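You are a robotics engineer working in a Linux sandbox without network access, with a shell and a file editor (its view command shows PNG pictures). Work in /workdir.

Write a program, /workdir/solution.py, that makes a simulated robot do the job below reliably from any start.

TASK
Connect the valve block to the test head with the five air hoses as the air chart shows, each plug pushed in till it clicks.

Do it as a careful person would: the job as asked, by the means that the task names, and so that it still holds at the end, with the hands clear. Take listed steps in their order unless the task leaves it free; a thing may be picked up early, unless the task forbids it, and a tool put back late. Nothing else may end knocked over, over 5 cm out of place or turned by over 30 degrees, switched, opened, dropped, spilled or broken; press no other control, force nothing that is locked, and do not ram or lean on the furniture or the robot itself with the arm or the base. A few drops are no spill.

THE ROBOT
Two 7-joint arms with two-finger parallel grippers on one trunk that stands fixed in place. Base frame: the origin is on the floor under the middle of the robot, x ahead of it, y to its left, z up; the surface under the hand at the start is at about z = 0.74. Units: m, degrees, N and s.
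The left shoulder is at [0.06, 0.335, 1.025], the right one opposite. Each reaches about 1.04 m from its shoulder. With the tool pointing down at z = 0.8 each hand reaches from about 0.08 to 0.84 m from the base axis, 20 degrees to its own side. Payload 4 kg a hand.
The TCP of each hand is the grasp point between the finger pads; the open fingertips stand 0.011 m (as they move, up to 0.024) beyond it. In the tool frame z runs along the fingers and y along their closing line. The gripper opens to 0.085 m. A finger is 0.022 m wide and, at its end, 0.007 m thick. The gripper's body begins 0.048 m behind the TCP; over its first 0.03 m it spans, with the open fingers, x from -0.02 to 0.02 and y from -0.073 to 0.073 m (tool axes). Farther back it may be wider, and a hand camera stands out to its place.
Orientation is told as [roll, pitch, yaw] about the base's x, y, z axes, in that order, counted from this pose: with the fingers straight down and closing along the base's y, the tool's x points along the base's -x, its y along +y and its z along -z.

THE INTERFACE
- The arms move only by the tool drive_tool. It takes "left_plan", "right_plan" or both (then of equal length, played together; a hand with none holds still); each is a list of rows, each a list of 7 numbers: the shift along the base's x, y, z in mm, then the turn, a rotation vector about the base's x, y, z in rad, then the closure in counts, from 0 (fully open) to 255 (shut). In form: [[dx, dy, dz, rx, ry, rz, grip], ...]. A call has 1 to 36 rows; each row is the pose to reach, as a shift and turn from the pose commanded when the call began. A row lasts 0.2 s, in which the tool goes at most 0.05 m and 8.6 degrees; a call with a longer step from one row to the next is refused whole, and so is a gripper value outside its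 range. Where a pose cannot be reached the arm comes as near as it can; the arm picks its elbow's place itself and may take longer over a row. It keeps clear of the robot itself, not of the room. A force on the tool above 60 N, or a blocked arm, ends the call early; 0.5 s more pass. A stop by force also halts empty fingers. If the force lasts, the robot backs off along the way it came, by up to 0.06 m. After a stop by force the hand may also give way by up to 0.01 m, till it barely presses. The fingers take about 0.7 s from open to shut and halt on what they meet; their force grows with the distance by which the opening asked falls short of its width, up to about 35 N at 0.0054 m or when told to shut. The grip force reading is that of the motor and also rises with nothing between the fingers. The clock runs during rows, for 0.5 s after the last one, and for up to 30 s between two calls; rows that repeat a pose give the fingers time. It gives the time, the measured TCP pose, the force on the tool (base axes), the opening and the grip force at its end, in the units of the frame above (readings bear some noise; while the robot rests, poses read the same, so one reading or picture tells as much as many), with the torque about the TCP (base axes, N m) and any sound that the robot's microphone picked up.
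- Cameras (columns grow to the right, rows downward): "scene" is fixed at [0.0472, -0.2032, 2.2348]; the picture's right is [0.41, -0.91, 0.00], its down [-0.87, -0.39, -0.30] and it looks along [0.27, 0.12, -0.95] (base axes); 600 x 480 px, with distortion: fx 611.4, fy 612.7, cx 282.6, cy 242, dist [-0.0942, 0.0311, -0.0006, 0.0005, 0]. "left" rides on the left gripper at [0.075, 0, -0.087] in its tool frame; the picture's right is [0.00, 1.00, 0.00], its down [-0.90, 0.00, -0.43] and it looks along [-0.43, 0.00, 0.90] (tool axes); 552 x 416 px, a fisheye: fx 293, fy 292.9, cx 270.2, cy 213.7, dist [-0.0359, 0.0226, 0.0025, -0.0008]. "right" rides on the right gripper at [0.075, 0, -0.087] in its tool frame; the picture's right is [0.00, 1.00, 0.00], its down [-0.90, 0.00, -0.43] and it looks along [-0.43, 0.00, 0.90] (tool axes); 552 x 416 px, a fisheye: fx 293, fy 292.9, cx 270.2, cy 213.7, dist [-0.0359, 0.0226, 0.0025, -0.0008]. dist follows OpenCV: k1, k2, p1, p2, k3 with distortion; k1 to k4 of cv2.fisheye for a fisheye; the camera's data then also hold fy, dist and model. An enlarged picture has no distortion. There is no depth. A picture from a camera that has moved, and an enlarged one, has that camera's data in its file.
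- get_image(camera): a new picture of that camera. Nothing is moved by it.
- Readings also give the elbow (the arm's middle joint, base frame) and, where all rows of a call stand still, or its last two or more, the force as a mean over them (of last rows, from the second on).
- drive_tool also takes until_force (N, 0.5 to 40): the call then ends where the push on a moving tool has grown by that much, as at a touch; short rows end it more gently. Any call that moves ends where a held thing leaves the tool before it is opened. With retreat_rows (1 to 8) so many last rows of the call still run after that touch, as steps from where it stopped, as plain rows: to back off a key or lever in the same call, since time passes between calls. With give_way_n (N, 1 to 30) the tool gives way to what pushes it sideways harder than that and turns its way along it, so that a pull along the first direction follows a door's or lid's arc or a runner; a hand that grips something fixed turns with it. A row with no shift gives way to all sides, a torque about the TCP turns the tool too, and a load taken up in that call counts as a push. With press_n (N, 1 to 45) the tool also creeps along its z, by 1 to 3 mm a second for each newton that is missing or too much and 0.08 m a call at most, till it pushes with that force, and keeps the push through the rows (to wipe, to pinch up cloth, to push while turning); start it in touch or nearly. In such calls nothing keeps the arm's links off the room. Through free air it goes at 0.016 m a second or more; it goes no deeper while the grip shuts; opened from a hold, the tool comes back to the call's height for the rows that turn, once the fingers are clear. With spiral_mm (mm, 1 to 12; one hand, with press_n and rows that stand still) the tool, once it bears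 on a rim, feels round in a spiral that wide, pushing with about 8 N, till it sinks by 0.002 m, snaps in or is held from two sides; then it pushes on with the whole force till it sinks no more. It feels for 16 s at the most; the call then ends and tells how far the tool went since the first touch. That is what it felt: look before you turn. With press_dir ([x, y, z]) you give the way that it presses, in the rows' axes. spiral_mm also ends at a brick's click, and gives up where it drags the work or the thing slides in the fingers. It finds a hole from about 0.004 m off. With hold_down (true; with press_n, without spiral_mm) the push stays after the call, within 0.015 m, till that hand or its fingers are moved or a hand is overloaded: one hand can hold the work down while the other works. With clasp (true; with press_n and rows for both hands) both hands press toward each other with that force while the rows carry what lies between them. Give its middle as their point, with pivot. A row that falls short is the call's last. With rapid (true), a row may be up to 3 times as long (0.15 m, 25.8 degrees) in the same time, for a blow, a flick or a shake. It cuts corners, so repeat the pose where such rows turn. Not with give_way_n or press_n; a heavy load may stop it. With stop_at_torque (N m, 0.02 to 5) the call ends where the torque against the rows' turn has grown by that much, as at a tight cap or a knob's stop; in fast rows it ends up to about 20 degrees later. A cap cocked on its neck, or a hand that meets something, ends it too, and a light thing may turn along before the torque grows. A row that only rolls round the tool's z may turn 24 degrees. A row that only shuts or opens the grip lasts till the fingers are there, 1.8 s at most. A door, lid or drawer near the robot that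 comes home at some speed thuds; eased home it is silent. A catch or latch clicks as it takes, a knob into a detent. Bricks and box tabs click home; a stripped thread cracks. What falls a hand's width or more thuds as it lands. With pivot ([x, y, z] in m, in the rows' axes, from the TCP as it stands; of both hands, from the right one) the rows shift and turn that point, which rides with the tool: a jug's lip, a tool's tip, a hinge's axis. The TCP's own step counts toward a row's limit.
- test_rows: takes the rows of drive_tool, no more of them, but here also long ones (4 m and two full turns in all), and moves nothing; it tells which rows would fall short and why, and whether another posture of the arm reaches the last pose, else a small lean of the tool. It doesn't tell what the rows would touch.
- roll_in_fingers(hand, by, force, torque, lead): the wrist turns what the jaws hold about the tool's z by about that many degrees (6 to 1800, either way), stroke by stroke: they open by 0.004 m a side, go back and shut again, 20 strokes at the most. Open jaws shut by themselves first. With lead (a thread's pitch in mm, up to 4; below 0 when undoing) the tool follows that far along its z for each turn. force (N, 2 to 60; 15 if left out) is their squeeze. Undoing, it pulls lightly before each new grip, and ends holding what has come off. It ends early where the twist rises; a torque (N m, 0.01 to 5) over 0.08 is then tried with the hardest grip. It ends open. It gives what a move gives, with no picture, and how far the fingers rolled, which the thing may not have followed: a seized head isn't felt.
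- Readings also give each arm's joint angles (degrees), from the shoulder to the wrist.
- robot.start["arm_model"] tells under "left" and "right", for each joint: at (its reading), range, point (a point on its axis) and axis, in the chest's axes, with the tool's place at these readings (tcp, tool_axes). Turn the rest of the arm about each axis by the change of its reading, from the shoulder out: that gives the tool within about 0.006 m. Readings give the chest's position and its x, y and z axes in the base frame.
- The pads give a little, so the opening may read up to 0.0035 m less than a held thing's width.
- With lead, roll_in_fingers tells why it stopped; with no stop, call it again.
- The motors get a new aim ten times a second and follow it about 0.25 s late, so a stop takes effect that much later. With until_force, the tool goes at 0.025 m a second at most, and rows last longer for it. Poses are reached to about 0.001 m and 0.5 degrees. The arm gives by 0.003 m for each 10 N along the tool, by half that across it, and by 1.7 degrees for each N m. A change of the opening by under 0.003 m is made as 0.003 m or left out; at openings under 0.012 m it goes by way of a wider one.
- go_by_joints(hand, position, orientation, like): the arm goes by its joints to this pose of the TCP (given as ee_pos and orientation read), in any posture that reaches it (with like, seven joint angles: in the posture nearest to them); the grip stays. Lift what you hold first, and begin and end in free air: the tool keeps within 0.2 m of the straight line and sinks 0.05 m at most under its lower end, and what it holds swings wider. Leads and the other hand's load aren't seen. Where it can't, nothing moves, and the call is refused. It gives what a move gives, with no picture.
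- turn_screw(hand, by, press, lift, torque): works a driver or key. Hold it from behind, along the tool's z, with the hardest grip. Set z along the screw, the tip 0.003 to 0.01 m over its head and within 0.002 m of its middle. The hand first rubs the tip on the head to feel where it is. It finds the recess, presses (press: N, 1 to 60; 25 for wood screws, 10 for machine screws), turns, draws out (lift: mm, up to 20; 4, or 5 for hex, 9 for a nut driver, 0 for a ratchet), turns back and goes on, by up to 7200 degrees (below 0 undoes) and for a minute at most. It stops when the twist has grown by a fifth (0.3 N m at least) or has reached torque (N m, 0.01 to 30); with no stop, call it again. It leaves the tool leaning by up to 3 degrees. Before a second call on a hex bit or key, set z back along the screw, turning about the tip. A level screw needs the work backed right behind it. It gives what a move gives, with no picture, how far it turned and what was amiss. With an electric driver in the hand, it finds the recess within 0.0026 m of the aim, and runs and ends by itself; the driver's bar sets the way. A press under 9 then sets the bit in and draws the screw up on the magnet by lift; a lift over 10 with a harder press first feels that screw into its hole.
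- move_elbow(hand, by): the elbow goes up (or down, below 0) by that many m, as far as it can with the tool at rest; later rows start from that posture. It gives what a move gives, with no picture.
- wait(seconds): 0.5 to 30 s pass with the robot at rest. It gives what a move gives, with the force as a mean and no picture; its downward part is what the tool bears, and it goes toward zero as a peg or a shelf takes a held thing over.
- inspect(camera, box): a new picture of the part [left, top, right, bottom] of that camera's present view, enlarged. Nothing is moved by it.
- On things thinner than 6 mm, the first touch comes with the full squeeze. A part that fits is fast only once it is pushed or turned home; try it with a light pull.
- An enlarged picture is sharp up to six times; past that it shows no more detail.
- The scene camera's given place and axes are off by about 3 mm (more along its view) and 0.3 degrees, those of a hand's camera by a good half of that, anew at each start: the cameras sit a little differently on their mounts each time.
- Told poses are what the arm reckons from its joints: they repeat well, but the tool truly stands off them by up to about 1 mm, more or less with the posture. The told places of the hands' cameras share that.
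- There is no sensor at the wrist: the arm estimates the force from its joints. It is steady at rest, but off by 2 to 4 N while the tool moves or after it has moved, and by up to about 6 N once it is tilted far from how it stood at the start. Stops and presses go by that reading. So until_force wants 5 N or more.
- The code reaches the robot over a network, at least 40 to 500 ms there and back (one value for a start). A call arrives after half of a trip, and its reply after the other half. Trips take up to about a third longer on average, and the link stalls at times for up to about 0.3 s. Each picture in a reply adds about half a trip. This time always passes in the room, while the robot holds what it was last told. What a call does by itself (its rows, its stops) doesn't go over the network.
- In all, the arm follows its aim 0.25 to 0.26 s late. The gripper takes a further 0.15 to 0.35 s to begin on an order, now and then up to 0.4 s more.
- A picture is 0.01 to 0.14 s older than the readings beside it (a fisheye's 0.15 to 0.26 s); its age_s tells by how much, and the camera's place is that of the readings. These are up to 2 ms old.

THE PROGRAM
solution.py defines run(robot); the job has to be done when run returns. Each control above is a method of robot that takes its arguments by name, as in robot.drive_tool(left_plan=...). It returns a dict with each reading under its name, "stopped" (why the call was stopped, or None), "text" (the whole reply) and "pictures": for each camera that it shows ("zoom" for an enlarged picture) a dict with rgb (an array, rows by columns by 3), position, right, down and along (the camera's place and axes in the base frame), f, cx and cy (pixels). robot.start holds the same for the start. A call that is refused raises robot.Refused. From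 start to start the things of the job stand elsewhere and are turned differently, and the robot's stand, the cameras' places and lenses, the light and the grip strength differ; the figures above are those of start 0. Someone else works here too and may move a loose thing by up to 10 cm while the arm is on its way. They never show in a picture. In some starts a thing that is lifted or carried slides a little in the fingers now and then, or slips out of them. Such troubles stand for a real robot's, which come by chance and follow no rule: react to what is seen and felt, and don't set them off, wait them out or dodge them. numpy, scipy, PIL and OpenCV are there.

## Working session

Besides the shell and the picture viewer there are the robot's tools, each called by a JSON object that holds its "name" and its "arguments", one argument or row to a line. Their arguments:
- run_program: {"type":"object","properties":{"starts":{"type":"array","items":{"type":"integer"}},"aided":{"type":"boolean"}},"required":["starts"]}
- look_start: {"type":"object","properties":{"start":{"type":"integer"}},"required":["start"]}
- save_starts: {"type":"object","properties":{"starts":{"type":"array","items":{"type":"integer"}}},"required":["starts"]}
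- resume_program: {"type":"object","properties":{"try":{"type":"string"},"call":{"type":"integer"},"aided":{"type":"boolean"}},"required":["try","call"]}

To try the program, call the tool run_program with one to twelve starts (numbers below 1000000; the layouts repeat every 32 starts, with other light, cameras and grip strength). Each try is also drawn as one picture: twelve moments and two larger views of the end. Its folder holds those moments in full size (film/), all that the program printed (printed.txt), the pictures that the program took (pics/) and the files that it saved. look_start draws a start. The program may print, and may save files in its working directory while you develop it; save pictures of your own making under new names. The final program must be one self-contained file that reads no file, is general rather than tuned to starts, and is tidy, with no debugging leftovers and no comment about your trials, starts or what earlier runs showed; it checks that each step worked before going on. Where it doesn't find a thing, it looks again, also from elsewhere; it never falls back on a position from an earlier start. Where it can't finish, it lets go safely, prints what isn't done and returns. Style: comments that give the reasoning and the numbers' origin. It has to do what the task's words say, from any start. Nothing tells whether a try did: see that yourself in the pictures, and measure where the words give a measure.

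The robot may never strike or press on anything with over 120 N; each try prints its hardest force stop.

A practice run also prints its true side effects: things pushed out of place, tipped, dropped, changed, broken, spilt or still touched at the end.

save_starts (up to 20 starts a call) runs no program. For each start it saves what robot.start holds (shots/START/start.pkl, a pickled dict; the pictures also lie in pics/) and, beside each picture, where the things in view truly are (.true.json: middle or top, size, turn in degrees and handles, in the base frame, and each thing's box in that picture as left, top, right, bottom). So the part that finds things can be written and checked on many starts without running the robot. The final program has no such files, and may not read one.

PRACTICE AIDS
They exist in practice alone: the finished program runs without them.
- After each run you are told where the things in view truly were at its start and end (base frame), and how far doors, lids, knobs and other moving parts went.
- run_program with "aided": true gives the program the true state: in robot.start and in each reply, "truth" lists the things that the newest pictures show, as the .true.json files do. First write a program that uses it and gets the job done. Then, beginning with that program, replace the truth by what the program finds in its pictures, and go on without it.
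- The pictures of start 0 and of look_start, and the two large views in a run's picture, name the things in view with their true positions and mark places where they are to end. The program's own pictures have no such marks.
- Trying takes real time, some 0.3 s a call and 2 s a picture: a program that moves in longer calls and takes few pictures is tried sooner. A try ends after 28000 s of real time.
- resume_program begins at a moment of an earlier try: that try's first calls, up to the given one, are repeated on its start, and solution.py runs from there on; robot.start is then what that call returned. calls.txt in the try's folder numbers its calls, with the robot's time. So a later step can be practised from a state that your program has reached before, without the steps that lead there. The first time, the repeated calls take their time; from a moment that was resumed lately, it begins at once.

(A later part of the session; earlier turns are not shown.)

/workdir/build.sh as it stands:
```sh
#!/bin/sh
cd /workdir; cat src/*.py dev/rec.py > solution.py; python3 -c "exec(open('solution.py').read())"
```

```bash
cd /workdir && sed -n 271,520p src/40_plan.py; cat src/50_arms.py
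```

```text
    def loop_gap(self, colour, places):
        """How far places lie outside the loop that this hose makes once connected; below 0 inside."""
        loop = flat(self.loops[colour][::4])
        nearest = loop[abs(places[..., None] - loop).argmin(-1)]
        return np.copysign(abs(places - nearest), ((places - nearest) / (nearest - loop.mean())).real)

    def plug_rooms(self, colour, hand, chains):
        """For that plug with its hose lying as these chains: its places and yaws, the room that the
        fixtures and the arm's limits leave, that from the loops, and that from each loose hose."""
        end, plug = END[hand], self.plugs[colour][hand]
        places, now = chains[:, end], self.chains[colour]
        yaws = np.angle(places - chains[:, end + int(SIDE[hand])])
        if plug:
            yaws += plug.yaw - np.angle(now[end] - now[end + int(SIDE[hand])])
        points = self.on_bench(places)
        rooms = [self.body_room(places, yaws), places.real - self.bench.middle[0] - FRONT_EDGE,
                 np.maximum(*(wrist_room(hand, points, yaws, lean) for lean in (-MOST_LEAN, MOST_LEAN))),
                 0.001 * (110 - abs(outward(hand, yaws) - 90)), *(abs(places - spot) - 0.02 for spot in self.shunned)]
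        if plug is None:
            rooms.append(abs(places - now[end]) - 0.04)
        if len(self.plugs[colour]) == 2:                            # both hands work at once
            rooms.append((chains[:, 0] - chains[:, -1]).imag - 0.27)
        others = {other: self.finger_room(self.rooms[other], places, yaws) for other in self.loose if other != colour}
        return places, yaws, np.min(rooms, 0), self.finger_room(self.hanging_room, places, yaws), others

    def can_take(self, colour, among_loops=False):
        """Whether this hose's loose plugs can be gripped as they lie: cleanly, or by parting the loops."""
        rooms = [self.plug_rooms(colour, hand, self.chains[colour][None])[2:] for hand in self.plugs[colour]]
        return all(min([own, *others.values()]) > 0 and (among_loops or loops > 0) for own, loops, others in rooms)

    def lift(self, colour, tugged):
        """How far this hose's plugs go up where they lie, and how far each goes in to give it slack.

        A slack hose would bow out on the bench and sweep its neighbours along, so it is lifted high
        and almost taut; but less high under couplers or seated plugs.
        """
        offsets = self.chains[colour] - flat(self.bench.middle)
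        nearest = -offsets.real[abs(offsets.imag) < 0.24].max(initial=-1.0)
        height = np.interp(nearest, [0.04, 0.15] if self.seated else [0.005, 0.02], [0.03, 0.085])
        # Connected hoses across it may hold its middle down; then each half needs an S-bend's extra length.
        held_down = tugged and self.fenced(self.chains[colour]).any()
        return height, max(0.006, held_down * 0.6 * height ** 2 / (0.4 * HOSE_LENGTH))

    # ---- the order of connecting ----

    def costs_of(self, colour, chains, travel):
        """With this hose lying as each of the chains (after a hand's travel): the trouble if it is
        connected before each loose hose, and if after it. Its own place holds what no order helps."""
        k = self.loose.index(colour)
        before, after = np.zeros((2, len(chains), len(self.loose)))
        others = [(j, other) for j, other in enumerate(self.loose) if j != k]
        # A hose is mapped to 1 mm; the forecast for a moved one is rougher, the further it goes.
        doubt = 0.007 + 0.08 * travel if np.any(travel) else 0.001
        for hand in self.plugs[colour]:
            places, yaws, own, loops, rooms = self.plug_rooms(colour, hand, chains)
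            # The further a plug lies toward a fixture, inside the loops or over the bench's edge,
            # the more moves it takes to get it out.
            offset = places - flat(self.bench.middle)
            depth = np.max([np.clip(np.minimum(offset.real + 0.07, 0.29 - abs(offset.imag)), 0, 0.1),
                            self.fenced(places) * (offset.real - FRONT_LIMIT), FRONT_EDGE - offset.real], 0)
            before[:, k] += lacking(np.minimum(own, loops), doubt) * (1 + 4 * depth)
            for other in self.connected:
                before[:, k] += 0.15 * lacking(self.loop_gap(other, places), doubt)
            for j, other in others:
                before[:, j] += 0.8 * lacking(rooms[other], doubt)
                # Loops hang within 15 mm of their forecast, and the fingers need 15 more.
                after[:, j] += 0.7 * lacking(self.loop_gap(other, places) - 0.025, doubt + 0.015)
        after[:, k] = before[:, k]
        # Points 5 mm apart along the hose and its plugs, with its radius there.
        shares = np.linspace(-0.75, LINKS + 0.75, 125)
        link = np.clip(shares.astype(int), 0, LINKS - 1)
        line = chains[:, link] + (shares - link) * np.diff(chains)[:, link]
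        radius = np.where(abs(shares - LINKS / 2) > LINKS / 2 - 0.3, SLEEVE_RADIUS, HOSE_RADIUS)
        for j, other in others:
            # A hose that is drawn from under another one takes that along; all else equal, far ones go first.
            nearer = self.chains[other].real.mean() - chains.real.mean(-1)
            before[:, j] += 0.4 * self.under[colour, other] + 0.3 * np.maximum(nearer, 0)
            after[:, j] += 0.4 * self.under[other, colour] + 0.3 * np.maximum(-nearer, 0)
            for hand in self.plugs[other]:
                place, yaw, _, _, rooms = self.plug_rooms(other, hand, self.chains[other][None])
                before[:, j] += 0.7 * lacking(self.loop_gap(colour, place) - 0.025, 0.016)
                local = (line - place) * np.exp(-1j * yaw)
                room = np.maximum(abs(local.real) - PAD_HALF, abs(local.imag) - GRIP_OPENING / 2 - FINGER_THICKNESS)
                room = (room - radius).min(-1) - 0.001 if np.any(travel) else rooms[colour]
                after[:, j] += 0.8 * lacking(room, doubt)
        return before, after

    def troubles(self, costs):
        """The trouble of each order, given the costs of each hose going before each other one."""
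        turn = np.argsort(self.orders)
        return np.einsum("...ab,oab->...o", costs, turn[:, :, None] <= turn[:, None])

    def next_hose(self, setbacks):
        """The hose that is best connected now; None if none can be taken."""
        troubles = self.troubles(self.costs)
        ready = [(troubles[self.orders[:, 0] == k].min() + 0.15 * setbacks[colour] + len(self.plugs[colour]), colour)
                 for k, colour in enumerate(self.loose) if self.can_take(colour)]
        return min(ready)[1] if ready else None

    # ---- moving a hose aside ----

    def grips(self, colour, tried):
        """The best place to grip each link of this hose. Earlier grips ('tried') count against it."""
        chain, curve = self.chains[colour], flat(self.hoses[colour].curve)
        options = [(flat(plug.point), plug.yaw, GRIP_OPENING) for plug in self.plugs[colour].values() if plug]
        # Behind a seated plug the hose is still so high in the air that the map misplaces it.
        seats = [chain[END[hand]] for hand in HANDS if hand not in self.plugs[colour]]
        options += [(curve[i], np.angle(curve[i + 4] - curve[i - 4]), HOSE_OPENING) for i in range(6, len(curve) - 6, 2)
                    if all(abs(curve[i] - seat) > 0.14 for seat in seats)
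                    and curve[i].real > self.bench.middle[0] + FRONT_EDGE]
        best = {}
        for place, along, opening in options:
            link, point = int(abs(chain[1:] + chain[:-1] - 2 * place).argmin()), self.on_bench(place)
            hand = HANDS[2 * link >= LINKS]
            room = self.finger_room(self.free[colour], place, along, opening)
            # Fingers that stand on a neighbour still reach a plug, but not a thin hose.
            cost = (0.15 * ramp(room, 0.004, 0.0) + (60 if opening == GRIP_OPENING else 300) * max(-room, 0)
                    + 0.6 * (self.finger_room(self.hanging_room, place, along, opening) < 0)
                    + 0.5 * (self.bench.maps[colour][self.bench.cell(point)] < 0.5)
                    + 0.6 * any(abs(place - spot) < 0.02 for spot in self.shunned)
                    + sum(0.3 if abs(place - other) < 0.02 else 0.1 for other in tried))
            for yaw in sorted((along, along + np.pi), key=lambda y: abs(outward(hand, y) - 90)):
                lean = least_lean(hand, point, yaw)
                if lean is None or (lean and opening == HOSE_OPENING) or abs(outward(hand, yaw) - 132) > 152:
                    continue
                if self.body_room(place, yaw) > 0 and (link not in best or cost < best[link].cost):
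                    best[link] = Grip(cost, hand, point, yaw, lean, opening)
        return best

    def swept(self, colour, chains, place):
        """The area (m^2) through which this hose, lifted at that place, would push other hoses."""
        now, area = self.chains[colour], np.zeros(len(chains))
        for other in self.loose:
            if other != colour and not self.under[other, colour]:   # it rides over those below it
                (start,), (nearest,) = beside(now[None], self.chains[other])
                pushed = -beside(chains, self.chains[other])[0] * np.sign(start) + 2 * HOSE_RADIUS
                low = 1.0 if self.under[colour, other] else ramp(abs(now[nearest] - place), 0.03, RAISED)
                area += np.nansum(np.maximum(pushed, 0) * low, -1) * HOSE_LENGTH / LINKS
        return area

    def forecast(self, colour, link, place, moves, turns, caught):
        """How the hose lies when it is held by that link at each step of these moves, and once let go there."""
        now, held = self.chains[colour], [link, link + 1]
        friction = np.r_[1.0, np.full(LINKS - 1, HOSE_FRICTION * HOSE_LENGTH / LINKS), 1.0]
        friction += CROSSING_FRICTION * (self.free[colour][self.bench.cell(self.on_bench(now))] < 0.009)
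        for hand in set(HANDS) - set(self.plugs[colour]):
            friction[[END[hand], END[hand] + int(SIDE[hand])]] = 1000.0
        lifted = friction * np.clip(abs(now - place) / RAISED, 0.05, 1.0) ** 2
        trailing = np.where(np.arange(LINKS + 1) <= link, "left" in caught, "right" in caught)
        chains, outcomes = [np.tile(now, (moves.shape[1], 1))], []
        for move, turn in zip(moves, turns):
            places = (place + move)[:, None] + np.outer(np.exp(1j * turn), now[held] - place)
            chains.append(settle(chains[-1], lifted, trailing & self.fenced(chains[-1]), held, places))
            outcomes.append(settle(chains[-1], friction, trailing & self.fenced(chains[-1])))
        return np.array(chains[1:]), np.array(outcomes)

    def bumps(self, colour, place, outcomes):
        """The risk from a dragged plug, which shoves what it runs into or is turned aside by it."""
        now, risk = self.chains[colour], np.zeros(outcomes.shape[:2])
        for end in (END[hand] for hand in self.plugs[colour]):
            if abs(now[end] - place) > 0.05:
                path = np.concatenate([np.full((1, risk.shape[1]), now[end]), outcomes[..., end]])
                tips = self.on_bench(path - np.diff(path, axis=0, prepend=path[:1]) / 2)
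                for other in self.rooms.keys() - {colour}:
                    near = self.rooms[other][self.bench.cell(tips)] < 0.01
                    risk += (0.1 if self.under[other, colour] else 0.25) * np.maximum.accumulate(near[1:] & ~near[:-1])
                risk += 0.25 * np.maximum.accumulate(fixture_gap(self.rows, self.seated, tips[1:] + 0.005 * UP) < 0.015)
        return risk

    def springs(self, colour, link, held, hands):
        """The risk that these plugs roll, so that a bowed hose springs straight toward the bench's edge.

        It may go over, or knock a hose off that lies there.
        """
        chains = np.concatenate([np.broadcast_to(self.chains[colour], held[:1].shape), held]) - self.bench.middle[0]
        lying, straight = (c.real[..., [END[hand] for hand in hands]] for c in (chains, sprung(chains, link)))
        # A hose's own wiggles make for 4 cm of seeming bow.
        risk = ramp(lying - straight, 0.04, 0.12) * ramp(straight, FRONT_EDGE + 0.14, FRONT_EDGE + 0.05)
        return 0.6 * np.maximum.accumulate(risk.max(-1, initial=0.0))[1:]

    def shifts(self, colour, link, grip, caution, least):
        """Tries straight moves from this grip in steps of 2 cm; the best that gains over 'least', or None."""
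        now, curve, hand, place = self.chains[colour], self.hoses[colour].curve, grip.hand, flat(grip.point)
        bearings = np.radians([0, 15, 30, 55, 90, 125, 150, 165])
        # A plug that hangs over the edge has to be swung right round in one go, or it slides back.
        overboard = now.real.min() < self.bench.middle[0] + FRONT_EDGE
        rates = np.radians([-12, -8, 8, 12] if overboard else [-4, 0, 4])
        bearings, rates = grid(grip.yaw + np.r_[bearings, bearings + np.pi], rates).T
        steps = np.arange(1, 12)[:, None]
        moves, turns = 0.02 * steps * np.exp(1j * bearings), steps * rates
        caught = [side for side in self.plugs[colour]
                  if self.fenced(now[END[side]]) and abs(now[END[side]] - place) > 0.01]
        held, outcomes = self.forecast(colour, link, place, moves, turns, caught)

        points = self.on_bench(place + moves)
        allowed = ((self.body_room(place + moves, grip.yaw + turns) > -0.001)
                   & (wrist_room(hand, points, grip.yaw + turns, grip.lean) > -0.002)
                   & (abs(outward(hand, grip.yaw) + SIDE[hand] * np.degrees(turns) - 132) < 152)
                   & (SIDE[hand] * (points - self.bench.middle)[..., 1] > -0.2))
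        # Fingers that cross a connected hose drag it along and pull its plug out, unless they pass above it.
        clearance = np.clip(self.hanging_room[self.bench.cell(grip.point)] - 0.003, 0.012, 0.022)
        high = np.logical_or.accumulate(self.hanging_room[self.bench.cell(points)] < clearance)
        if caught:
            # A plug among the loops comes out only the way it went in: drawn back by its hose.
            behind = {"left": now[max(link - 2, 0)], "right": now[min(link + 3, LINKS)]}
            allowed &= np.any([np.cos(bearings - np.angle(place - behind[side])) > 0.75 for side in caught], 0)
        elif np.any((abs(flat(curve) - place) < RAISED) & (self.bench.maps[colour][self.bench.cell(curve)] < 0.3)):
            allowed &= ~high                            # it would lift the hose that covers it
        for side in HANDS:
            end, links = END[side], link if side == "left" else link - LINKS
            if side in caught:
                # Once it comes free it springs straight, which must not fling it over the edge.
                allowed &= ((sprung(held, link)[..., end].real - self.bench.middle[0] > -0.24)
                            | (outcomes[..., end].real - self.bench.middle[0] > -0.16))
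            elif side not in self.plugs[colour]:
                tether = max(abs(links) * HOSE_LENGTH / LINKS - 0.04, abs(place - now[end]))    # to a seated plug
                allowed &= abs(place + moves - now[end]) < tether
        allowed &= sharpest(held) < max(MOST_BEND, sharpest(now) + 0.1)
        offsets, start = outcomes - flat(self.bench.middle), now - flat(self.bench.middle)
        allowed &= np.all((offsets.real > np.minimum(FRONT_LIMIT, start.real - 0.005))
                          & (abs(offsets.imag) < np.maximum(SIDE_LIMIT, abs(start.imag) + 0.005)), -1)
        allowed = np.logical_and.accumulate(allowed)
        if not allowed.any():
            return None
        risks = (0.6 * abs(moves) + 0.15 * high + self.bumps(colour, place, outcomes))[allowed]
        springs = self.springs(colour, link, held, self.plugs[colour].keys() - caught)[allowed]
        moves, turns, high, outcomes = moves[allowed], turns[allowed], high[allowed], outcomes[allowed]
        risks += 150 * self.swept(colour, outcomes, place)
        k, costs = self.loose.index(colour), np.tile(self.costs, (len(moves), 1, 1))
        costs[:, k], costs[:, :, k] = self.costs_of(colour, outcomes, abs(moves))
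        gains = self.troubles(self.costs).min() - self.troubles(costs).min(-1) - grip.cost - caution * risks
        if gains.max() <= least:
            return None
        # A hose seldom springs, so that only decides among the moves that are worth making.
        gains = np.where(gains > least, gains - springs, -np.inf)
        best = gains.argmax()
        return Shift(gains[best], colour, grip, self.on_bench(moves[best]) * [1, 1, 0], turns[best],
                     HIGH_LIFT if high[best] else LOW_LIFT)

    def best_shift(self, tried, caution, least):
        """The Shift that lessens the trouble most for its risk; None if none gains over 'least'."""
        # Only hoses that have a part in the best order's trouble are worth moving.
        turn = np.argsort(self.orders[self.troubles(self.costs).argmin()])
        costs = self.costs * (turn[:, None] <= turn)
        parts = np.maximum(costs.max(0), costs.max(1))
        shifts = [self.shifts(colour, link, grip, caution, least) for colour, part in zip(self.loose, parts)
                  if part > 0.25 for link, grip in self.grips(colour, tried[colour]).items()]
        return max(filter(None, shifts), key=lambda shift: shift.gain, default=None)


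# ======================================================================== motion

class Pose:
    """A tool pose: TCP, yaw (rad, not wrapped), then pitch and roll in the yawed frame."""

    def __init__(self, position, yaw=0.0, pitch=0.0, roll=0.0):
        self.position = np.array(position, float)
        self.angles = np.array([yaw, pitch, roll], float)

    @property
    def rotation(self):
        return Rotation.from_euler("ZYX", self.angles)

    @property
    def axes(self):
        return self.rotation.as_matrix() @ TOOL_DOWN

    def moved(self, shift):
        return Pose(self.position + shift, *self.angles)

    def at_height(self, z):
        return self.moved((z - self.position[2]) * UP)

    def backed(self, distance):
        """Drawn back along the fingers."""
        return self.moved(self.rotation.apply(distance * UP))

    def toward(self, other, share):
        return Pose(self.position + share * (other.position - self.position),
                    *(self.angles + share * (other.angles - self.angles)))


class Setback(Exception):
    """A step didn't work out; the hands are freed and the bench is surveyed anew."""


class Arms:
    """Moves the hands by absolute poses and keeps the latest readings."""

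    MAX_ROWS = 36

    def __init__(self, robot):
        self.robot = robot
        self.reading = robot.start
        self.grip = {hand: OPEN for hand in HANDS}
        self.clicks = 0
        self.offset, self.mount, self.balance = {}, {}, {}
        for hand in HANDS:
            picture = robot.start["pictures"][hand]
            # Camera places and TCP readings differ by a small fixed shift; work in the TCP's frame.
            self.offset[hand] = View(picture).tcp - self.pose(hand).position
            self.mount[hand], self.balance[hand] = MOUNT, np.ones(3)

    def pose(self, hand):
        rotation = Rotation.from_euler("xyz", self.reading[hand + "_orientation"], degrees=True)
        yaw, pitch, roll = rotation.as_euler("ZYX")
        return Pose(self.reading[hand + "_ee_pos"], self.wrist_yaw(hand, yaw), pitch, roll)

    @staticmethod
    def wrist_yaw(hand, yaw):
        """The yaw as this wrist gets there: it turns 300 degrees outward, but only 30 inward."""
        return SIDE[hand] * ((SIDE[hand] * yaw + np.pi / 4) % (2 * np.pi) - np.pi / 4)

    def width(self, hand):
        return self.reading[hand + "_width"]

    def ask(self, control, **arguments):
        try:
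            reply = getattr(self.robot, control)(**arguments)
        except self.robot.Refused as refusal:
            raise Setback(f"{control} was refused: {refusal}") from refusal
        self.clicks += str(reply.get("heard")).count("snap")
        return reply

    def call(self, control, **arguments):
        self.reading = self.ask(control, **arguments)
        return self.reading

    def rows(self, hand, poses):
        """drive_tool rows for these poses, counted from where the tool is now."""
        now = self.pose(hand)
        return [[*map(float, 1000 * (p.position - now.position)),
                 *map(float, (p.rotation * now.rotation.inv()).as_rotvec()), self.grip[hand]] for p in poses]

    def move(self, paths, step=0.04, **options):
        """Takes each hand through its waypoints (as many for each); raises if it doesn't get there."""
        tracks = {hand: [self.pose(hand)] for hand in paths}
        for leg in zip(*paths.values()):
            starts = [tracks[hand][-1] for hand in paths]
            count = 1 + int(max(max(np.linalg.norm(b.position - a.position) / step,
                                    np.linalg.norm(b.angles - a.angles) / np.radians(7.5))
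                                for a, b in zip(starts, leg)))
            for hand, a, b in zip(paths, starts, leg):
                tracks[hand] += [a.toward(b, k / count) for k in range(1, count + 1)]
        # The last pose is repeated so that readings and pictures show the arm at rest.
        tracks = {hand: track[1:] + track[-1:] for hand, track in tracks.items()}
        total = len(next(iter(tracks.values())))
        self.keep_apart([tracks.get(hand, [self.pose(hand)] * total) for hand in HANDS])
        # A row's turn is a rotation vector, so a call must stay well under half a turn.
        first = 0
        while first < total:
            last = first + 1
            while last < min(total, first + self.MAX_ROWS) and all(
                    abs(track[last].angles[0] - track[first].angles[0]) < 2.5 for track in tracks.values()):
                last += 1
            plans = {hand + "_plan": self.rows(hand, track[first:last]) for hand, track in tracks.items()}
            if self.call("drive_tool", **plans, **options)["stopped"]:
                raise Setback(self.reading["stopped"])
            first = last
        for hand, track in tracks.items():
            now, goal = self.pose(hand), track[-1]
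            if (np.linalg.norm(now.position - goal.position) > 0.008
                    or (now.rotation * goal.rotation.inv()).magnitude() > np.radians(4)):
                raise Setback(f"the {hand} hand fell short of {goal.position.round(3)}")

    def keep_apart(self, tracks):
        """The robot doesn't keep its two grippers off each other, so refuse what brings them together."""
        def gap(poses):
            left, right = (p.position + p.rotation.apply(GRIPPER - FINGERTIP * UP) for p in poses)
            return np.linalg.norm(left[:, None] - right, axis=-1).min()

        allowed = min(0.04, gap([self.pose(hand) for hand in HANDS]) - 0.002)
        if any(gap(poses) < allowed for poses in zip(*tracks)):
            raise Setback("the hands would meet")

    def relax(self, hand):
        """Gives way until the hand no longer presses, so that it stands where it is told to."""
        for _ in range(4):
            force = np.array(self.reading[hand + "_force"])
            if np.linalg.norm(force) < 6:               # readings are off by up to 4 N
                break
            # Pressing level, the arm stands off its aim by about half a millimetre per newton.
            self.call("drive_tool", **{hand + "_plan": [[*(0.5 * force).tolist(), 0, 0, 0, self.grip[hand]]] * 2})

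    def set_grip(self, values):
        self.grip.update(values)
        self.call("drive_tool", **{hand + "_plan": [[0, 0, 0, 0, 0, 0, value]] * 2 for hand, value in values.items()})

    def view(self, hand, picture):
        return View(picture, self.offset[hand], self.mount[hand], self.balance[hand])

    def look(self, hand):
        return self.view(hand, self.ask("get_image", camera=hand)["pictures"][hand])

    def enlarge(self, hand, middle, half):
        """An enlarged picture round that pixel, 'half' pixels to each side if the frame allows."""
        height, width = self.robot.start["pictures"][hand]["rgb"].shape[:2]
        half = np.minimum(half, [width / 2, height / 2])
        middle = np.clip(middle, half, [width, height] - half)
        box = [int(v) for v in (*(middle - half), *(middle + half))]
        return self.view(hand, self.ask("inspect", camera=hand, box=box)["pictures"]["zoom"])

    def look_at(self, hand, point, half):
        pose = self.pose(hand)
        right, down, along = View.IN_TOOL @ pose.axes.T
        expected = dict(self.robot.start["pictures"][hand], right=right, down=down, along=along,
                        position=pose.position + pose.axes @ MOUNT + self.offset[hand])
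        return self.enlarge(hand, self.view(hand, expected).project(point), half)
```

```bash
cd /workdir && sed -n 1,280p src/60_job.py
```

```text
# ======================================================================== the job

class Job:
    # A posture from which each wrist has its full outward turn, with the elbows up and out.
    POSTURE = {"left": [5, 20, -32, 80, 10, 82, 143], "right": [-35, 26, -68, 85, 24, 85, 147]}
    TRAVEL = 0.15               # TCP above the bench: the fingertips clear the valves by 18 mm
    CARRY = 0.11                # with a plug: they clear the seated ones by 26 mm
    MOST_PITCH = np.radians(11)     # leaning further over a port, the gripper would touch the fixture
    CLEAR = 0.2                 # a held plug's fit scores 0.3 to 0.5 where its tip shows, else below 0.15
    MAX_ROUNDS = 60

    def __init__(self, robot):
        self.arms = Arms(robot)
        self.rows, self.middle, self.chart = None, None, None
        self.floor = {hand: BENCH_Z for hand in HANDS}  # as each arm reckons it
        self.seated = set()                             # (hand, port) of the plugs that have clicked
        self.checked = False                            # whether all ten were then seen to be home
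        self.carried = {}                               # hand: the poses it went through with a plug
        self.attempts, self.pressed = Counter(), Counter()
        self.tried = defaultdict(list)                  # colour: where its hose was gripped to be moved
        self.shifts = 0                                 # since the last hose was connected
        self.tugged = False                             # whether a pull has stopped a carry since then
        self.missed = []                                # where grips on plugs have failed since then
        self.blind = 0                                  # surveys in a row that showed no loose hose
        self.reached_for = set()                        # hoses that were tried in vain as they lie among loops

    # ---- finding the fixtures and reading the chart ----

    def unwind(self):
        """Brings an arm that has wound itself up back into the known posture, well above the work."""
        arms = self.arms
        # The last joint only follows the tool's yaw.
        wound = [hand for hand in HANDS
                 if abs(np.subtract(arms.reading[hand + "_joint angles"], self.POSTURE[hand])[:6]).max() > 70]
        homes = {hand: [0.42, SIDE[hand] * 0.24 - 0.06, 1.14] for hand in HANDS}
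        for hand in wound:
            note("unwind", hand, arms.reading[hand + "_joint angles"])
            # It may run into a joint's end on the way, less so with the wrist in the middle of its turn.
            for yaw in (0.0, np.pi / 2):
                with suppress(Setback):
                    arms.move({side: [Pose(home, SIDE[side] * yaw)] for side, home in homes.items()})
                if arms.pose(hand).position[2] > BENCH_Z + 0.28:
                    break
            else:
                raise Setback(f"the {hand} arm can't rise clear of the work")
            arms.call("go_by_joints", hand=hand, position=homes[hand], orientation=[0, 0, 0], like=self.POSTURE[hand])
        return bool(wound)

    def calibrate(self):
        """Measures where each hand's camera truly sits, and its colour cast."""
        arms = self.arms
        for hand in HANDS:
            picture = arms.robot.start["pictures"][hand]
            tint = np.median(picture["rgb"][60:200, 150:400], (0, 1))   # mostly bench, above the fingers
            arms.balance[hand] = tint / tint.mean()
            mount = measure_mount(arms.view(hand, picture))
            for x in (0.3, 0.38, 0.46):                             # with something else behind the fingers
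                if mount is None:
                    arms.move({side: [Pose([x, SIDE[side] * 0.3, 1.05])] for side in HANDS})
                    mount = measure_mount(arms.look(hand))
            if mount is not None:                                   # else the told place has to do
                arms.mount[hand] = mount

    def find_fixtures(self):
        """Rough places of the two rows of ports; each hand serves the one on its side."""
        found = []
        for x, spread, pitch in ((0.44, 0.17, -15), (0.5, 0.25, -20), (0.36, 0.12, -25), (0.56, 0.33, -10)):
            self.arms.move({hand: [Pose([x, SIDE[hand] * spread - 0.06, 1.1], 0, np.radians(pitch))] for hand in HANDS})
            found += [f for hand in HANDS for f in find_rows(self.arms.look(hand)) if f[0] > 0.15]
            rows = [row for _, row in sorted(found, key=lambda f: -f[0])]
            others = [row for row in rows if abs(row.middle[1] - rows[0].middle[1]) > 5 * PORT_PITCH]
            if others:
                return dict(zip(HANDS, sorted([rows[0], others[0]], key=lambda row: -row.middle[1])))
        raise Setback("the valve block and the test head were not both found")

    def measure_ports(self, rough):
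        """Each hand measures its row from close by, so that its arm's own errors cancel.

        Returns the lettering at the ports. The tool leans back to keep the fingers out of the way.
        """
        arms = self.arms
        views, rows = {hand: [] for hand in HANDS}, {}
        for back, aside, up, pitch in ((0.05, 0, 0.098, -35), (0.03, 0, 0.083, -10), (0.07, 0.02, 0.09, -30),
                                       (0.04, -0.02, 0.1, -20)):
            arms.move({hand: [Pose(row.middle - back * row.inward + aside * row.leftward + up * UP, row.yaw,
                                   np.radians(pitch))] for hand, row in rough.items()})
            for hand, row in rough.items():
                if rows.get(hand) is None:
                    views[hand].append(arms.look_at(hand, row.middle + 0.009 * row.inward + 0.012 * UP, (140, 60)))
                    rows[hand] = fit_row(row, views[hand])
            if None not in rows.values():
                break
        else:
            raise Setback("the ports could not be measured")
        for hand, row in rows.items():
            face = views[hand][0].sample((row.ports[:4] + row.ports[1:])[None] / 2 + COUPLER_LENGTH * row.inward)
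            is_blue = np.median(face[..., 2] / face[..., 0]) > 1.22     # the test head reads 1.5, aluminium 0.95
            row.boxes = TEST_HEAD if is_blue else VALVE_BLOCK
        self.rows = rows
        self.middle = np.mean([row.middle for row in rows.values()], 0)
        self.floor = {hand: row.middle[2] - PORT_HEIGHT for hand, row in rows.items()}
        return {hand: port_labels(rows[hand], views[hand][0]) for hand in HANDS}

    def find_chart(self, labels):
        """Looks for the chart behind the fixtures, from several places if need be."""
        arms = self.arms
        self.go_to_survey()
        for hand, aside, up in (("left", 0.26, 0.36), ("left", 0.16, 0.42), ("left", 0.38, 0.36),
                                ("right", -0.2, 0.38), ("left", 0.26, 0.46), ("right", -0.36, 0.38)):
            place = [self.middle[0] - 0.07, self.middle[1] + aside, self.floor[hand] + up]
            arms.move({hand: [Pose(place, 0, np.radians(-40))]})
            bars = find_bars(arms.look(hand))
            if bars is not None:
                low, high = np.vstack(bars).min(0), np.vstack(bars).max(0)
                # The labels stand out by half a bar's length on each side.
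                self.chart = read_chart(arms.enlarge(hand, (low + high) / 2, 1.1 * (high - low).max()), labels)
                if self.chart:
                    return
        raise Setback("the air chart could not be read")

    # ---- surveying ----

    def height(self, hand, above):
        return self.floor[hand] + above

    def rise(self, hands=HANDS):
        """Takes these hands straight up to where they can travel."""
        poses = {hand: self.arms.pose(hand) for hand in hands}
        low = {hand: [pose.at_height(self.height(hand, self.TRAVEL))] for hand, pose in poses.items()
               if pose.position[2] < self.height(hand, self.TRAVEL - 0.005)}
        if low:
            self.arms.move(low)

    def go_to_survey(self, shift=(0.0, 0.0)):
        """From here the two cameras see the bench from its front edge to the ports."""
        self.rise()
        self.arms.grip = {hand: OPEN for hand in HANDS}
        paths = {hand: [Pose([self.middle[0] - 0.15 + shift[0], self.middle[1] + SIDE[hand] * (0.23 + shift[1]),
                              self.height(hand, 0.3)])] for hand in HANDS}
        self.arms.move(paths)
        if self.unwind():
            self.arms.move(paths)

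    def survey(self):
        """The present Layout; where a plug doesn't show, more pictures are taken from elsewhere."""
        views = []
        for shift in ((0.0, 0.0), (0.07, -0.12), (-0.05, 0.14)):
            self.go_to_survey(shift)
            views += [self.arms.look(hand) for hand in HANDS]
            bench = BenchMap(views, self.rows, self.middle[2] - PORT_HEIGHT, self.seated, self.connected())
            layout = Layout(bench, self.rows, self.chart, self.seated, self.missed)
            if not layout.unseen and all(None not in plugs.values() for plugs in layout.plugs.values()):
                break
        return layout

    # ---- gripping ----

    def grip_pose(self, hand, point, yaw, opening):
        """The pose that grips what lies at this point, with the fingertips just off the bench."""
        foot = point * [1, 1, 0] + self.height(hand, 0.0) * UP
        lean = least_lean(hand, foot, yaw) or 0.0
        # A hose is so thin that the fingertips must all but touch the bench.
        gap = max(0.0015 if opening == GRIP_OPENING else 0.0002, (opening / 2 + FINGER_THICKNESS) * abs(lean))
        axis = Pose(foot + SLEEVE_RADIUS * UP, self.arms.wrist_yaw(hand, yaw), 0.0, lean)
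        return axis.backed(FINGERTIP + gap - SLEEVE_RADIUS)

    def approach(self, poses):
        """Takes the working hands to these poses from above, and an idle one out of their way."""
        paths = {}
        for hand in HANDS:
            idle = Pose([self.middle[0] - 0.17, self.middle[1] + SIDE[hand] * 0.45, self.height(hand, 0.3)])
            goal = poses.get(hand, idle)
            paths[hand] = [goal.at_height(max(goal.position[2], self.height(hand, self.TRAVEL + 0.05))), goal]
        self.arms.move(paths)

    def look_at_plugs(self, colour, plugs):
        """Measures each plug from where the hand will come, so that its height doesn't matter.

        Returns the plugs, and the ways in for those that have connected hoses above them.
        """
        poses = {}
        for hand, plug in plugs.items():
            pose = self.grip_pose(hand, plug.point, plug.yaw, GRIP_OPENING).backed(0.125).moved(MOUNT[0] * plug.axis)
            bulk = placed(GRIPPER, -FINGERTIP * UP, plug.yaw)
            while fixture_gap(self.rows, self.seated, pose.position + bulk).min() < 0.012:
                pose = pose.backed(0.02)
            poses[hand] = pose
        self.approach(poses)
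        found, ways = {}, {}
        for hand, plug in plugs.items():
            guess = Plug([*plug.point[:2], self.height(hand, SLEEVE_RADIUS)], plug.yaw)
            view = self.arms.look_at(hand, guess.at(0.027), 60)
            found[hand] = fit_lying_plug([view], colour, guess)
            way = way_in(view, found[hand], self.connected(), self.rows, self.seated)
            note("lying", colour, hand, 1000 * (found[hand].point - guess.point), found[hand].score, None if way is None else 1000 * way)
            if way is not None:
                ways[hand] = way
            if found[hand].score < (0.3 if hand in ways else 0.6):
                raise Setback(f"the {colour} hose's {hand} plug no longer lies where it was seen")
        return found, ways

    def take(self, colour, poses, opening, ways=None):
        """Lowers the hands into these poses and shuts them. Returns the poses they grip in."""
        arms, on_plug, ways = self.arms, opening == GRIP_OPENING, ways or {}
        arms.grip.update({hand: SHUT if hand in ways else counts(opening) for hand in poses})
        paths, in_a_heap = {}, []
        for hand, pose in poses.items():
            entry = pose.moved(ways.get(hand, 0.0))
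            above = entry.backed(self.height(hand, self.TRAVEL) - pose.position[2])
            paths[hand] = [above.at_height(max(arms.pose(hand).position[2], above.position[2])), above,
                           entry.backed(0.06 if hand in ways else 0.025)]
        arms.move(paths, step=0.025)
        for hand, pose in poses.items():
            if hand in ways:
                # Just above the plug the fingers are below the hanging hoses, and push those aside.
                below = pose.backed(0.017)
                arms.move({hand: [below.moved(ways[hand]), below]}, step=0.005, until_force=10)
                arms.set_grip({hand: counts(opening)})
            try:
                arms.move({hand: [pose]}, step=0.005, until_force=10)
            except Setback:
                # Fingers that stand on one or two other hoses still reach what lies on top of those.
                short = arms.pose(hand).position[2] - pose.position[2]
                if short > 0.015:
                    raise
                if short > 0.002:
                    in_a_heap.append(hand)
                    arms.move({hand: [arms.pose(hand).moved(0.001 * UP)]})
        arms.set_grip({hand: SHUT for hand in poses})
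        low, high = (0.0135, 0.0172) if on_plug else (0.0015, 0.008)
        for hand in poses:
            if not low < arms.width(hand) < high:
                raise Setback(f"the {hand} fingers shut on {1000 * arms.width(hand):.1f} mm")
        for hand in in_a_heap:
            if not on_plug and held_colour(arms.look_at(hand, arms.pose(hand).position - 0.015 * UP, 75)) != colour:
                raise Setback(f"the {hand} fingers shut on another hose than the {colour} one")
        return {hand: arms.pose(hand) for hand in poses}

    def let_go(self, hands):
        """Opens just enough to clear a sleeve and not the neighbours, and rises."""
        self.arms.set_grip({hand: counts(GRIP_OPENING) for hand in hands})
        for hand in hands:
            self.carried.pop(hand, None)
        self.rise(hands)

    def carry(self, paths):
        """Moves what is held, gently enough to stop before a caught hose unlatches a plug (11 N)."""
        try:
            self.arms.move(paths, step=0.02, until_force=8)
        except Setback as trouble:
            self.tugged |= "force" in str(trouble)
            for hand, path in paths.items():
                now = self.arms.pose(hand).position
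                self.carried[hand] += path[:int(np.argmin([np.linalg.norm(p.position - now) for p in path]))]
            raise
        for hand, path in paths.items():
            self.carried[hand] += path

    def free_hands(self):
        """After a setback: lays down what is held, back along the way it came, and rises."""
        held = {hand: path[::-1] for hand, path in self.carried.items() if self.arms.width(hand) > 0.0015}
        try:
            if len(held) < 2:
                self.let_go([hand for hand in HANDS if hand not in held])
            if held:
                legs = max(len(path) for path in held.values())
                self.arms.move({hand: path[:1] * (legs - len(path)) + path for hand, path in held.items()},
                               step=0.02, until_force=12)
        finally:
            if held:
                self.let_go(list(held))

    # ---- moving a plug aside, and connecting a hose ----

    def shift(self, shift):
        """Moves a hose a little, lifted over its neighbours, so that the plugs can be gripped cleanly."""
        grip, hand = shift.grip, shift.grip.hand
        self.shifts += 1
```

```bash
cd /workdir && sed -n 281,550p src/60_job.py
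```

```text
        self.reached_for.discard(shift.colour)
        self.tried[shift.colour].append(flat(grip.point))
        pose = self.grip_pose(hand, grip.point, grip.yaw, grip.opening)
        self.approach({hand: pose.backed(0.125)})
        start = self.take(shift.colour, {hand: pose}, grip.opening)[hand]
        goal = Pose(start.position + shift.move, *(start.angles + [shift.turn, 0, 0]))
        # It is laid down from a hose's thickness up, in case another one lies there.
        self.carried[hand] = [start.moved(0.004 * UP)]
        self.carry({hand: [start.moved(shift.lift * UP), goal.moved(shift.lift * UP)]})
        del self.carried[hand]
        self.arms.move({hand: [goal.moved(0.005 * UP)]}, until_force=8)
        self.let_go([hand])

    def connect(self, colour, plugs, height, slack):
        """Picks up the hose's loose plugs, one in each hand, and plugs them in."""
        try:
            plugs, ways = self.look_at_plugs(colour, plugs)
            starts = self.take(colour, {hand: self.grip_pose(hand, plug.point, plug.yaw, GRIP_OPENING)
                                        for hand, plug in plugs.items()}, GRIP_OPENING, ways)
        except Setback as trouble:
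            named = [hand for hand in plugs if hand in str(trouble)]
            self.missed += [flat(plugs[hand].point) for hand in named or plugs]
            raise
        self.reached_for.discard(colour)
        ports = {hand: self.port(colour, hand) for hand in HANDS}
        paths, holds = {}, {}
        for hand, start in starts.items():
            row = self.rows[hand]
            holds[hand] = Plug([0, 0, max(self.height(hand, SLEEVE_RADIUS) - start.position[2], -0.019)], 0.0)
            ready = Pose(ports[hand] - 0.075 * row.inward, row.yaw).at_height(self.height(hand, self.CARRY))
            if hand == "right":                         # it waits its turn clear of the left hand
                ready.position[1] = min(ready.position[1], ports["left"][1] - 0.185)
            # To keep the hose off the bench, its plugs come together only as fast as a level arc needs.
            lifted = start.moved(height * UP - slack * heading(start.angles[0]))
            bends = [Pose(lifted.toward(ready, way).position, *lifted.toward(ready, turn).angles)
                     for way, turn in ((0.04, 0.3), (0.2, 0.6), (0.5, 0.9))]
            for pose in bends:
                pose.position[0] = min(pose.position[0], ready.position[0] - 0.02)
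            self.carried[hand] = [start.moved(0.004 * UP)]
            paths[hand] = [lifted, bends[0], *(pose.at_height(ready.position[2]) for pose in bends[1:]), ready]
        self.plug_in(colour, paths, holds)

    def plug_in(self, colour, paths, holds):
        """Carries the held plugs along these paths and inserts one after the other."""
        arms = self.arms
        while holds:
            hand = next(iter(holds))
            try:
                rest = {side: paths[side][len(self.carried[side]) - 1:] for side in holds}
                if rest[hand]:
                    self.carry(rest)
                self.insert(colour, hand, holds[hand])
            except Setback as trouble:
                # If one plug is lost once the hose is bent, the other still goes in:
                # laid down, it could spring over the bench's edge.
                kept = [side for side in holds if arms.width(side) > 0.012]
                if len(holds) < 2 or len(kept) != 1 or len(self.carried[kept[0]]) < 3:
                    raise
                print("Going on with one plug:", trouble)
                hand, = holds.keys() - kept
            del holds[hand]
            self.let_go([hand])
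            for side in holds:
                # Should the second plug have to be laid down again, it is now on a tether.
                for pose in self.carried[side]:
                    pose.position[1] = np.clip(pose.position[1], *np.add(self.port(colour, hand)[1], [-0.42, 0.42]))
                arms.move({hand: [arms.pose(hand).moved([-0.02, 0.08 * SIDE[hand], 0.03])]})

    def port(self, colour, hand):
        return self.rows[hand].ports[self.chart[colour][hand]]

    def insert(self, colour, hand, hold):
        """Pushes the held plug home. 'hold' is its place from the TCP with the tool upright at yaw 0."""
        arms, row, port = self.arms, self.rows[hand], self.port(colour, hand)

        def stand_off(above):
            # The push will tip the tool forward by 1.7 degrees; the hose's weight tips the plug back.
            pitch = min(hold.pitch - np.radians(0.7), self.MOST_PITCH)
            tip = Pose(port - 0.015 * row.inward + above * UP, row.yaw, pitch)
            return tip.moved(-tip.rotation.apply(hold.at(0.0)))

        # A plug latches at about 20 N and begins to slide in the fingers at about 30.
        for force in (25, 28, 30):
            for _ in range(2):
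                # From here the camera sees the steel nipple against the brass coupler.
                pose = stand_off(0.024)
                above = pose.at_height(max(arms.pose(hand).position[2], pose.position[2]))
                arms.move({hand: [above, pose]}, step=0.025)
                hold = self.measure_hold(colour, hand, hold)
                if hold.score > self.CLEAR:
                    break
            # Rocking makes up for 8 degrees; 9 mm further back the fingers would meet the coupler first.
            askew = hold.pitch > self.MOST_PITCH + np.radians(8) or hold.point[0] < -0.008
            # A plug that doesn't show clearly most likely hangs far askew; every third attempt goes by feel.
            if askew or (hold.score <= self.CLEAR and self.attempts[colour] % 3):
                raise Setback(f"the {colour} plug has shifted too far in the {hand} hand")
            arms.move({hand: [stand_off(0.0)]}, step=0.015)
            if self.push_home(colour, hand, hold, force):
                return
            arms.move({hand: [arms.pose(hand).moved(-0.025 * row.inward)]}, step=0.01)
        raise Setback(f"the {colour} plug didn't click in")

    def push_home(self, colour, hand, hold, force, deepest=0.018):
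        """Feels for the bore and pushes until the latch clicks; tells whether it did.

        A tip that is home reads 14 mm deep under the push, more if the plug has slid in the fingers.
        """
        arms, row, port = self.arms, self.rows[hand], self.port(colour, hand)
        clicks = arms.clicks

        def tip():
            pose = arms.pose(hand)
            return pose.position + pose.rotation.apply(hold.at(0.0))

        def press(turn, shares, **options):
            rows = [[0, 0, 0, *np.radians(share * turn).tolist(), SHUT] for share in shares]
            arms.call("drive_tool", **{hand + "_plan": rows}, press_n=force, press_dir=row.inward.tolist(),
                      pivot=(tip() - 0.004 * row.inward - arms.pose(hand).position).tolist(), **options)
            note("press", colour, hand, 1000 * row.local(tip() - port + row.middle), np.degrees(arms.pose(hand).angles), arms.clicks - clicks, str(arms.reading["stopped"])[-60:-50], true_hold(colour, arms.pose(hand)))

        press(np.zeros(3), [0, 0, 0], spiral_mm=6)
        # A nipple that is cocked by over 2 degrees jams half way in; rocking it under the push frees it.
        for pitch, yaw in ((-3, 0), (-3, 0), (6, 0), (3, 0), (-4, 3), (0, -6)):
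            if arms.clicks > clicks or not 0.003 < (tip() - port) @ row.inward < deepest or arms.width(hand) < 0.012:
                break
            press(pitch * row.leftward + yaw * UP, [0, 0, 0, 1 / 3, 2 / 3, 1, 1, 1])
        arms.relax(hand)
        if arms.clicks > clicks:
            self.seated.add((hand, self.chart[colour][hand]))
            self.carried.pop(hand, None)
        return arms.clicks > clicks

    def measure_hold(self, colour, hand, hold):
        """How the plug now lies in the fingers: its hose tilts it, and it may have slid."""
        pose = self.arms.pose(hand)
        if self.arms.width(hand) < 0.012:
            raise Setback(f"the {colour} plug slipped out of the {hand} hand")
        guess = Plug(pose.position + pose.rotation.apply(hold.point), pose.angles[0], hold.pitch - pose.angles[1])
        plug = fit_held_plug(self.arms.look_at(hand, guess.at(0.025), 75), colour, guess)
        note("hold", colour, hand, 1000 * pose.rotation.inv().apply(plug.at(0.023) - pose.position), np.degrees(plug.pitch + pose.angles[1]), plug.score, true_hold(colour, pose))
        # The pads keep it centred and straight from side to side. Its tilt counts only if the tip was seen.
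        return Plug(pose.rotation.inv().apply(plug.point - pose.position) * [1, 0, 1], 0.0,
                    plug.pitch + pose.angles[1] if plug.score > self.CLEAR else hold.pitch, plug.score)

    # ---- checking ----

    def check_seats(self):
        """Looks at all ten plugs, since a tug on a hose can unlatch one without a sound.

        One that stands out is pushed home again; one that has gone counts as loose.
        """
        arms = self.arms
        unsure, found = [(colour, hand) for colour in COLOURS for hand in HANDS], {}
        for back, aside in ((0.01, 0.0), (0.03, 0.04), (0.03, -0.04)):
            arms.grip = {hand: OPEN for hand in HANDS}
            self.approach({hand: Pose(row.middle - back * row.inward + aside * row.leftward, row.yaw)
                           .at_height(self.height(hand, self.TRAVEL)) for hand, row in self.rows.items()})
            for colour, hand in list(unsure):
                row = self.rows[hand]
                home = Plug(self.port(colour, hand) - (GRIP_AT - NIPPLE_END) * row.inward, row.yaw)
                plug = fit_seated_plug(arms.look_at(hand, home.at(0.03), 50), colour, home)
                note("seat", colour, hand, 1000 * (plug.point - home.point), plug.score)
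                if plug.score > 0.5:
                    unsure.remove((colour, hand))
                    # A white sleeve's front edge doesn't show against the steel; it reads 0.5 mm short.
                    found[colour, hand] = plug, (plug.point - home.point) @ row.inward + 0.0005 * (colour == "white")
            if not unsure:
                break
        # The plugs of a row share most of their error; one by one they scatter by 0.2 mm.
        proud = []
        for (colour, hand), (plug, depth) in found.items():
            usual = np.median([other for (_, side), (_, other) in found.items() if side == hand])
            if depth < max(usual - 0.0008, -0.002) - 0.0005 * self.pressed[colour, hand]:
                proud.append((colour, hand, plug))
        self.seated -= {(hand, self.chart[colour][hand]) for colour, hand in unsure}
        self.checked = not unsure and not proud
        for colour, hand, plug in proud:
            hold = Plug([0, 0, -0.0175], 0.0)
            pose = Pose(plug.point - hold.point, self.rows[hand].yaw)
            self.approach({hand: pose.at_height(self.height(hand, self.TRAVEL))})
            self.take(colour, {hand: pose}, GRIP_OPENING)
            self.push_home(colour, hand, hold, 28, deepest=0.013)   # if it is still latched, it won't click
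            self.pressed[colour, hand] += 1
            self.let_go([hand])

    # ---- the whole ----

    def missing(self):
        return [(colour, hand) for colour, ports in self.chart.items() for hand in HANDS
                if (hand, ports[hand]) not in self.seated]

    def connected(self):
        return [colour for colour in COLOURS if colour not in dict(self.missing())]

    def work_round(self):
        """Surveys the bench, then connects a hose or first moves one out of harm's way."""
        layout = self.survey()
        self.blind = 0 if layout.hoses else self.blind + 1
        if self.blind:
            raise Setback(f"no {layout.unseen[0]} hose is to be seen")
        # A plug that has got among the loops goes first, before more of them are laid over it.
        caught = [colour for colour in layout.loose if colour not in self.reached_for
                  and layout.can_take(colour, among_loops=True) and not layout.can_take(colour)]
        if caught:
            colour, shift = caught[0], None
            self.reached_for.add(colour)
        else:
            colour = layout.next_hose(self.attempts)
            # While no hose can be taken the moves grow bolder; while one can, each must promise more.
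            caution, least = (1.0, 0.2 + 0.06 * self.shifts) if colour else (0.8 ** self.shifts, -np.inf)
            shift = layout.best_shift(self.tried, caution, least)
        note("round", colour, caught, layout.troubles(layout.costs).min(), shift, layout=layout, shift=shift)
        if shift:
            self.shift(shift)
        elif colour:
            self.attempts[colour] += 1
            self.connect(colour, layout.plugs[colour], *layout.lift(colour, self.tugged))
            self.shifts, self.tugged, self.missed = 0, False, []
        else:
            self.reached_for, self.missed = set(), []
            raise Setback("none of the loose hoses can be gripped")

    def do(self):
        """Works in rounds; each begins with free hands and a fresh look."""
        tidy = True
        for _ in range(self.MAX_ROUNDS):
            try:
                if not tidy:
                    self.free_hands()
                    tidy = True
                self.rise()
                self.unwind()
                if not self.chart:
                    self.calibrate()
                    self.find_chart(self.measure_ports(self.find_fixtures()))
                elif self.missing() and self.blind < 3:
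                    self.work_round()
                elif not self.missing() and not self.checked:
                    self.check_seats()
                else:
                    break
            except (Setback, ValueError, cv2.error) as trouble:     # the last two: a picture that no fit can use
                print("Trying again:", trouble)
                tidy = False
        try:
            if not tidy:
                self.free_hands()
            if self.rows:
                self.go_to_survey()
        except Setback as trouble:
            print("The hands could not be drawn clear:", trouble)


def run(robot):
    job = Job(robot)
    job.do()
    if job.checked:
        print("All five hoses are connected as the chart shows.")
    elif not job.chart:
        print("Not done: the ports and the chart could not be made out; no hose is connected.")
    elif job.missing():
        print("Not done:", ", ".join(f"the {colour} hose's {hand} plug" for colour, hand in job.missing()))
    else:
        print("Not done: all plugs clicked, but not all were then seen to be home.")
```

```bash
cd /workdir && ./build.sh && tail -5 solution.py
```

```text
def true_hold(colour,pose):
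    P=[t for t in _ROBOT[0].last.get('truth',[]) if t['name']==colour+' hose plug']
    P=sorted(P,key=lambda t:np.linalg.norm(np.array(t['centre'])-pose.position))[:1]
    return ' '.join('%s tilt %.0f yaw %s'%(np.round(1000*pose.rotation.inv().apply(np.array(t['centre'])-pose.position),1),t.get('tilt',0)-90+np.degrees(pose.angles[1]),t['yaw']) for t in P)
```

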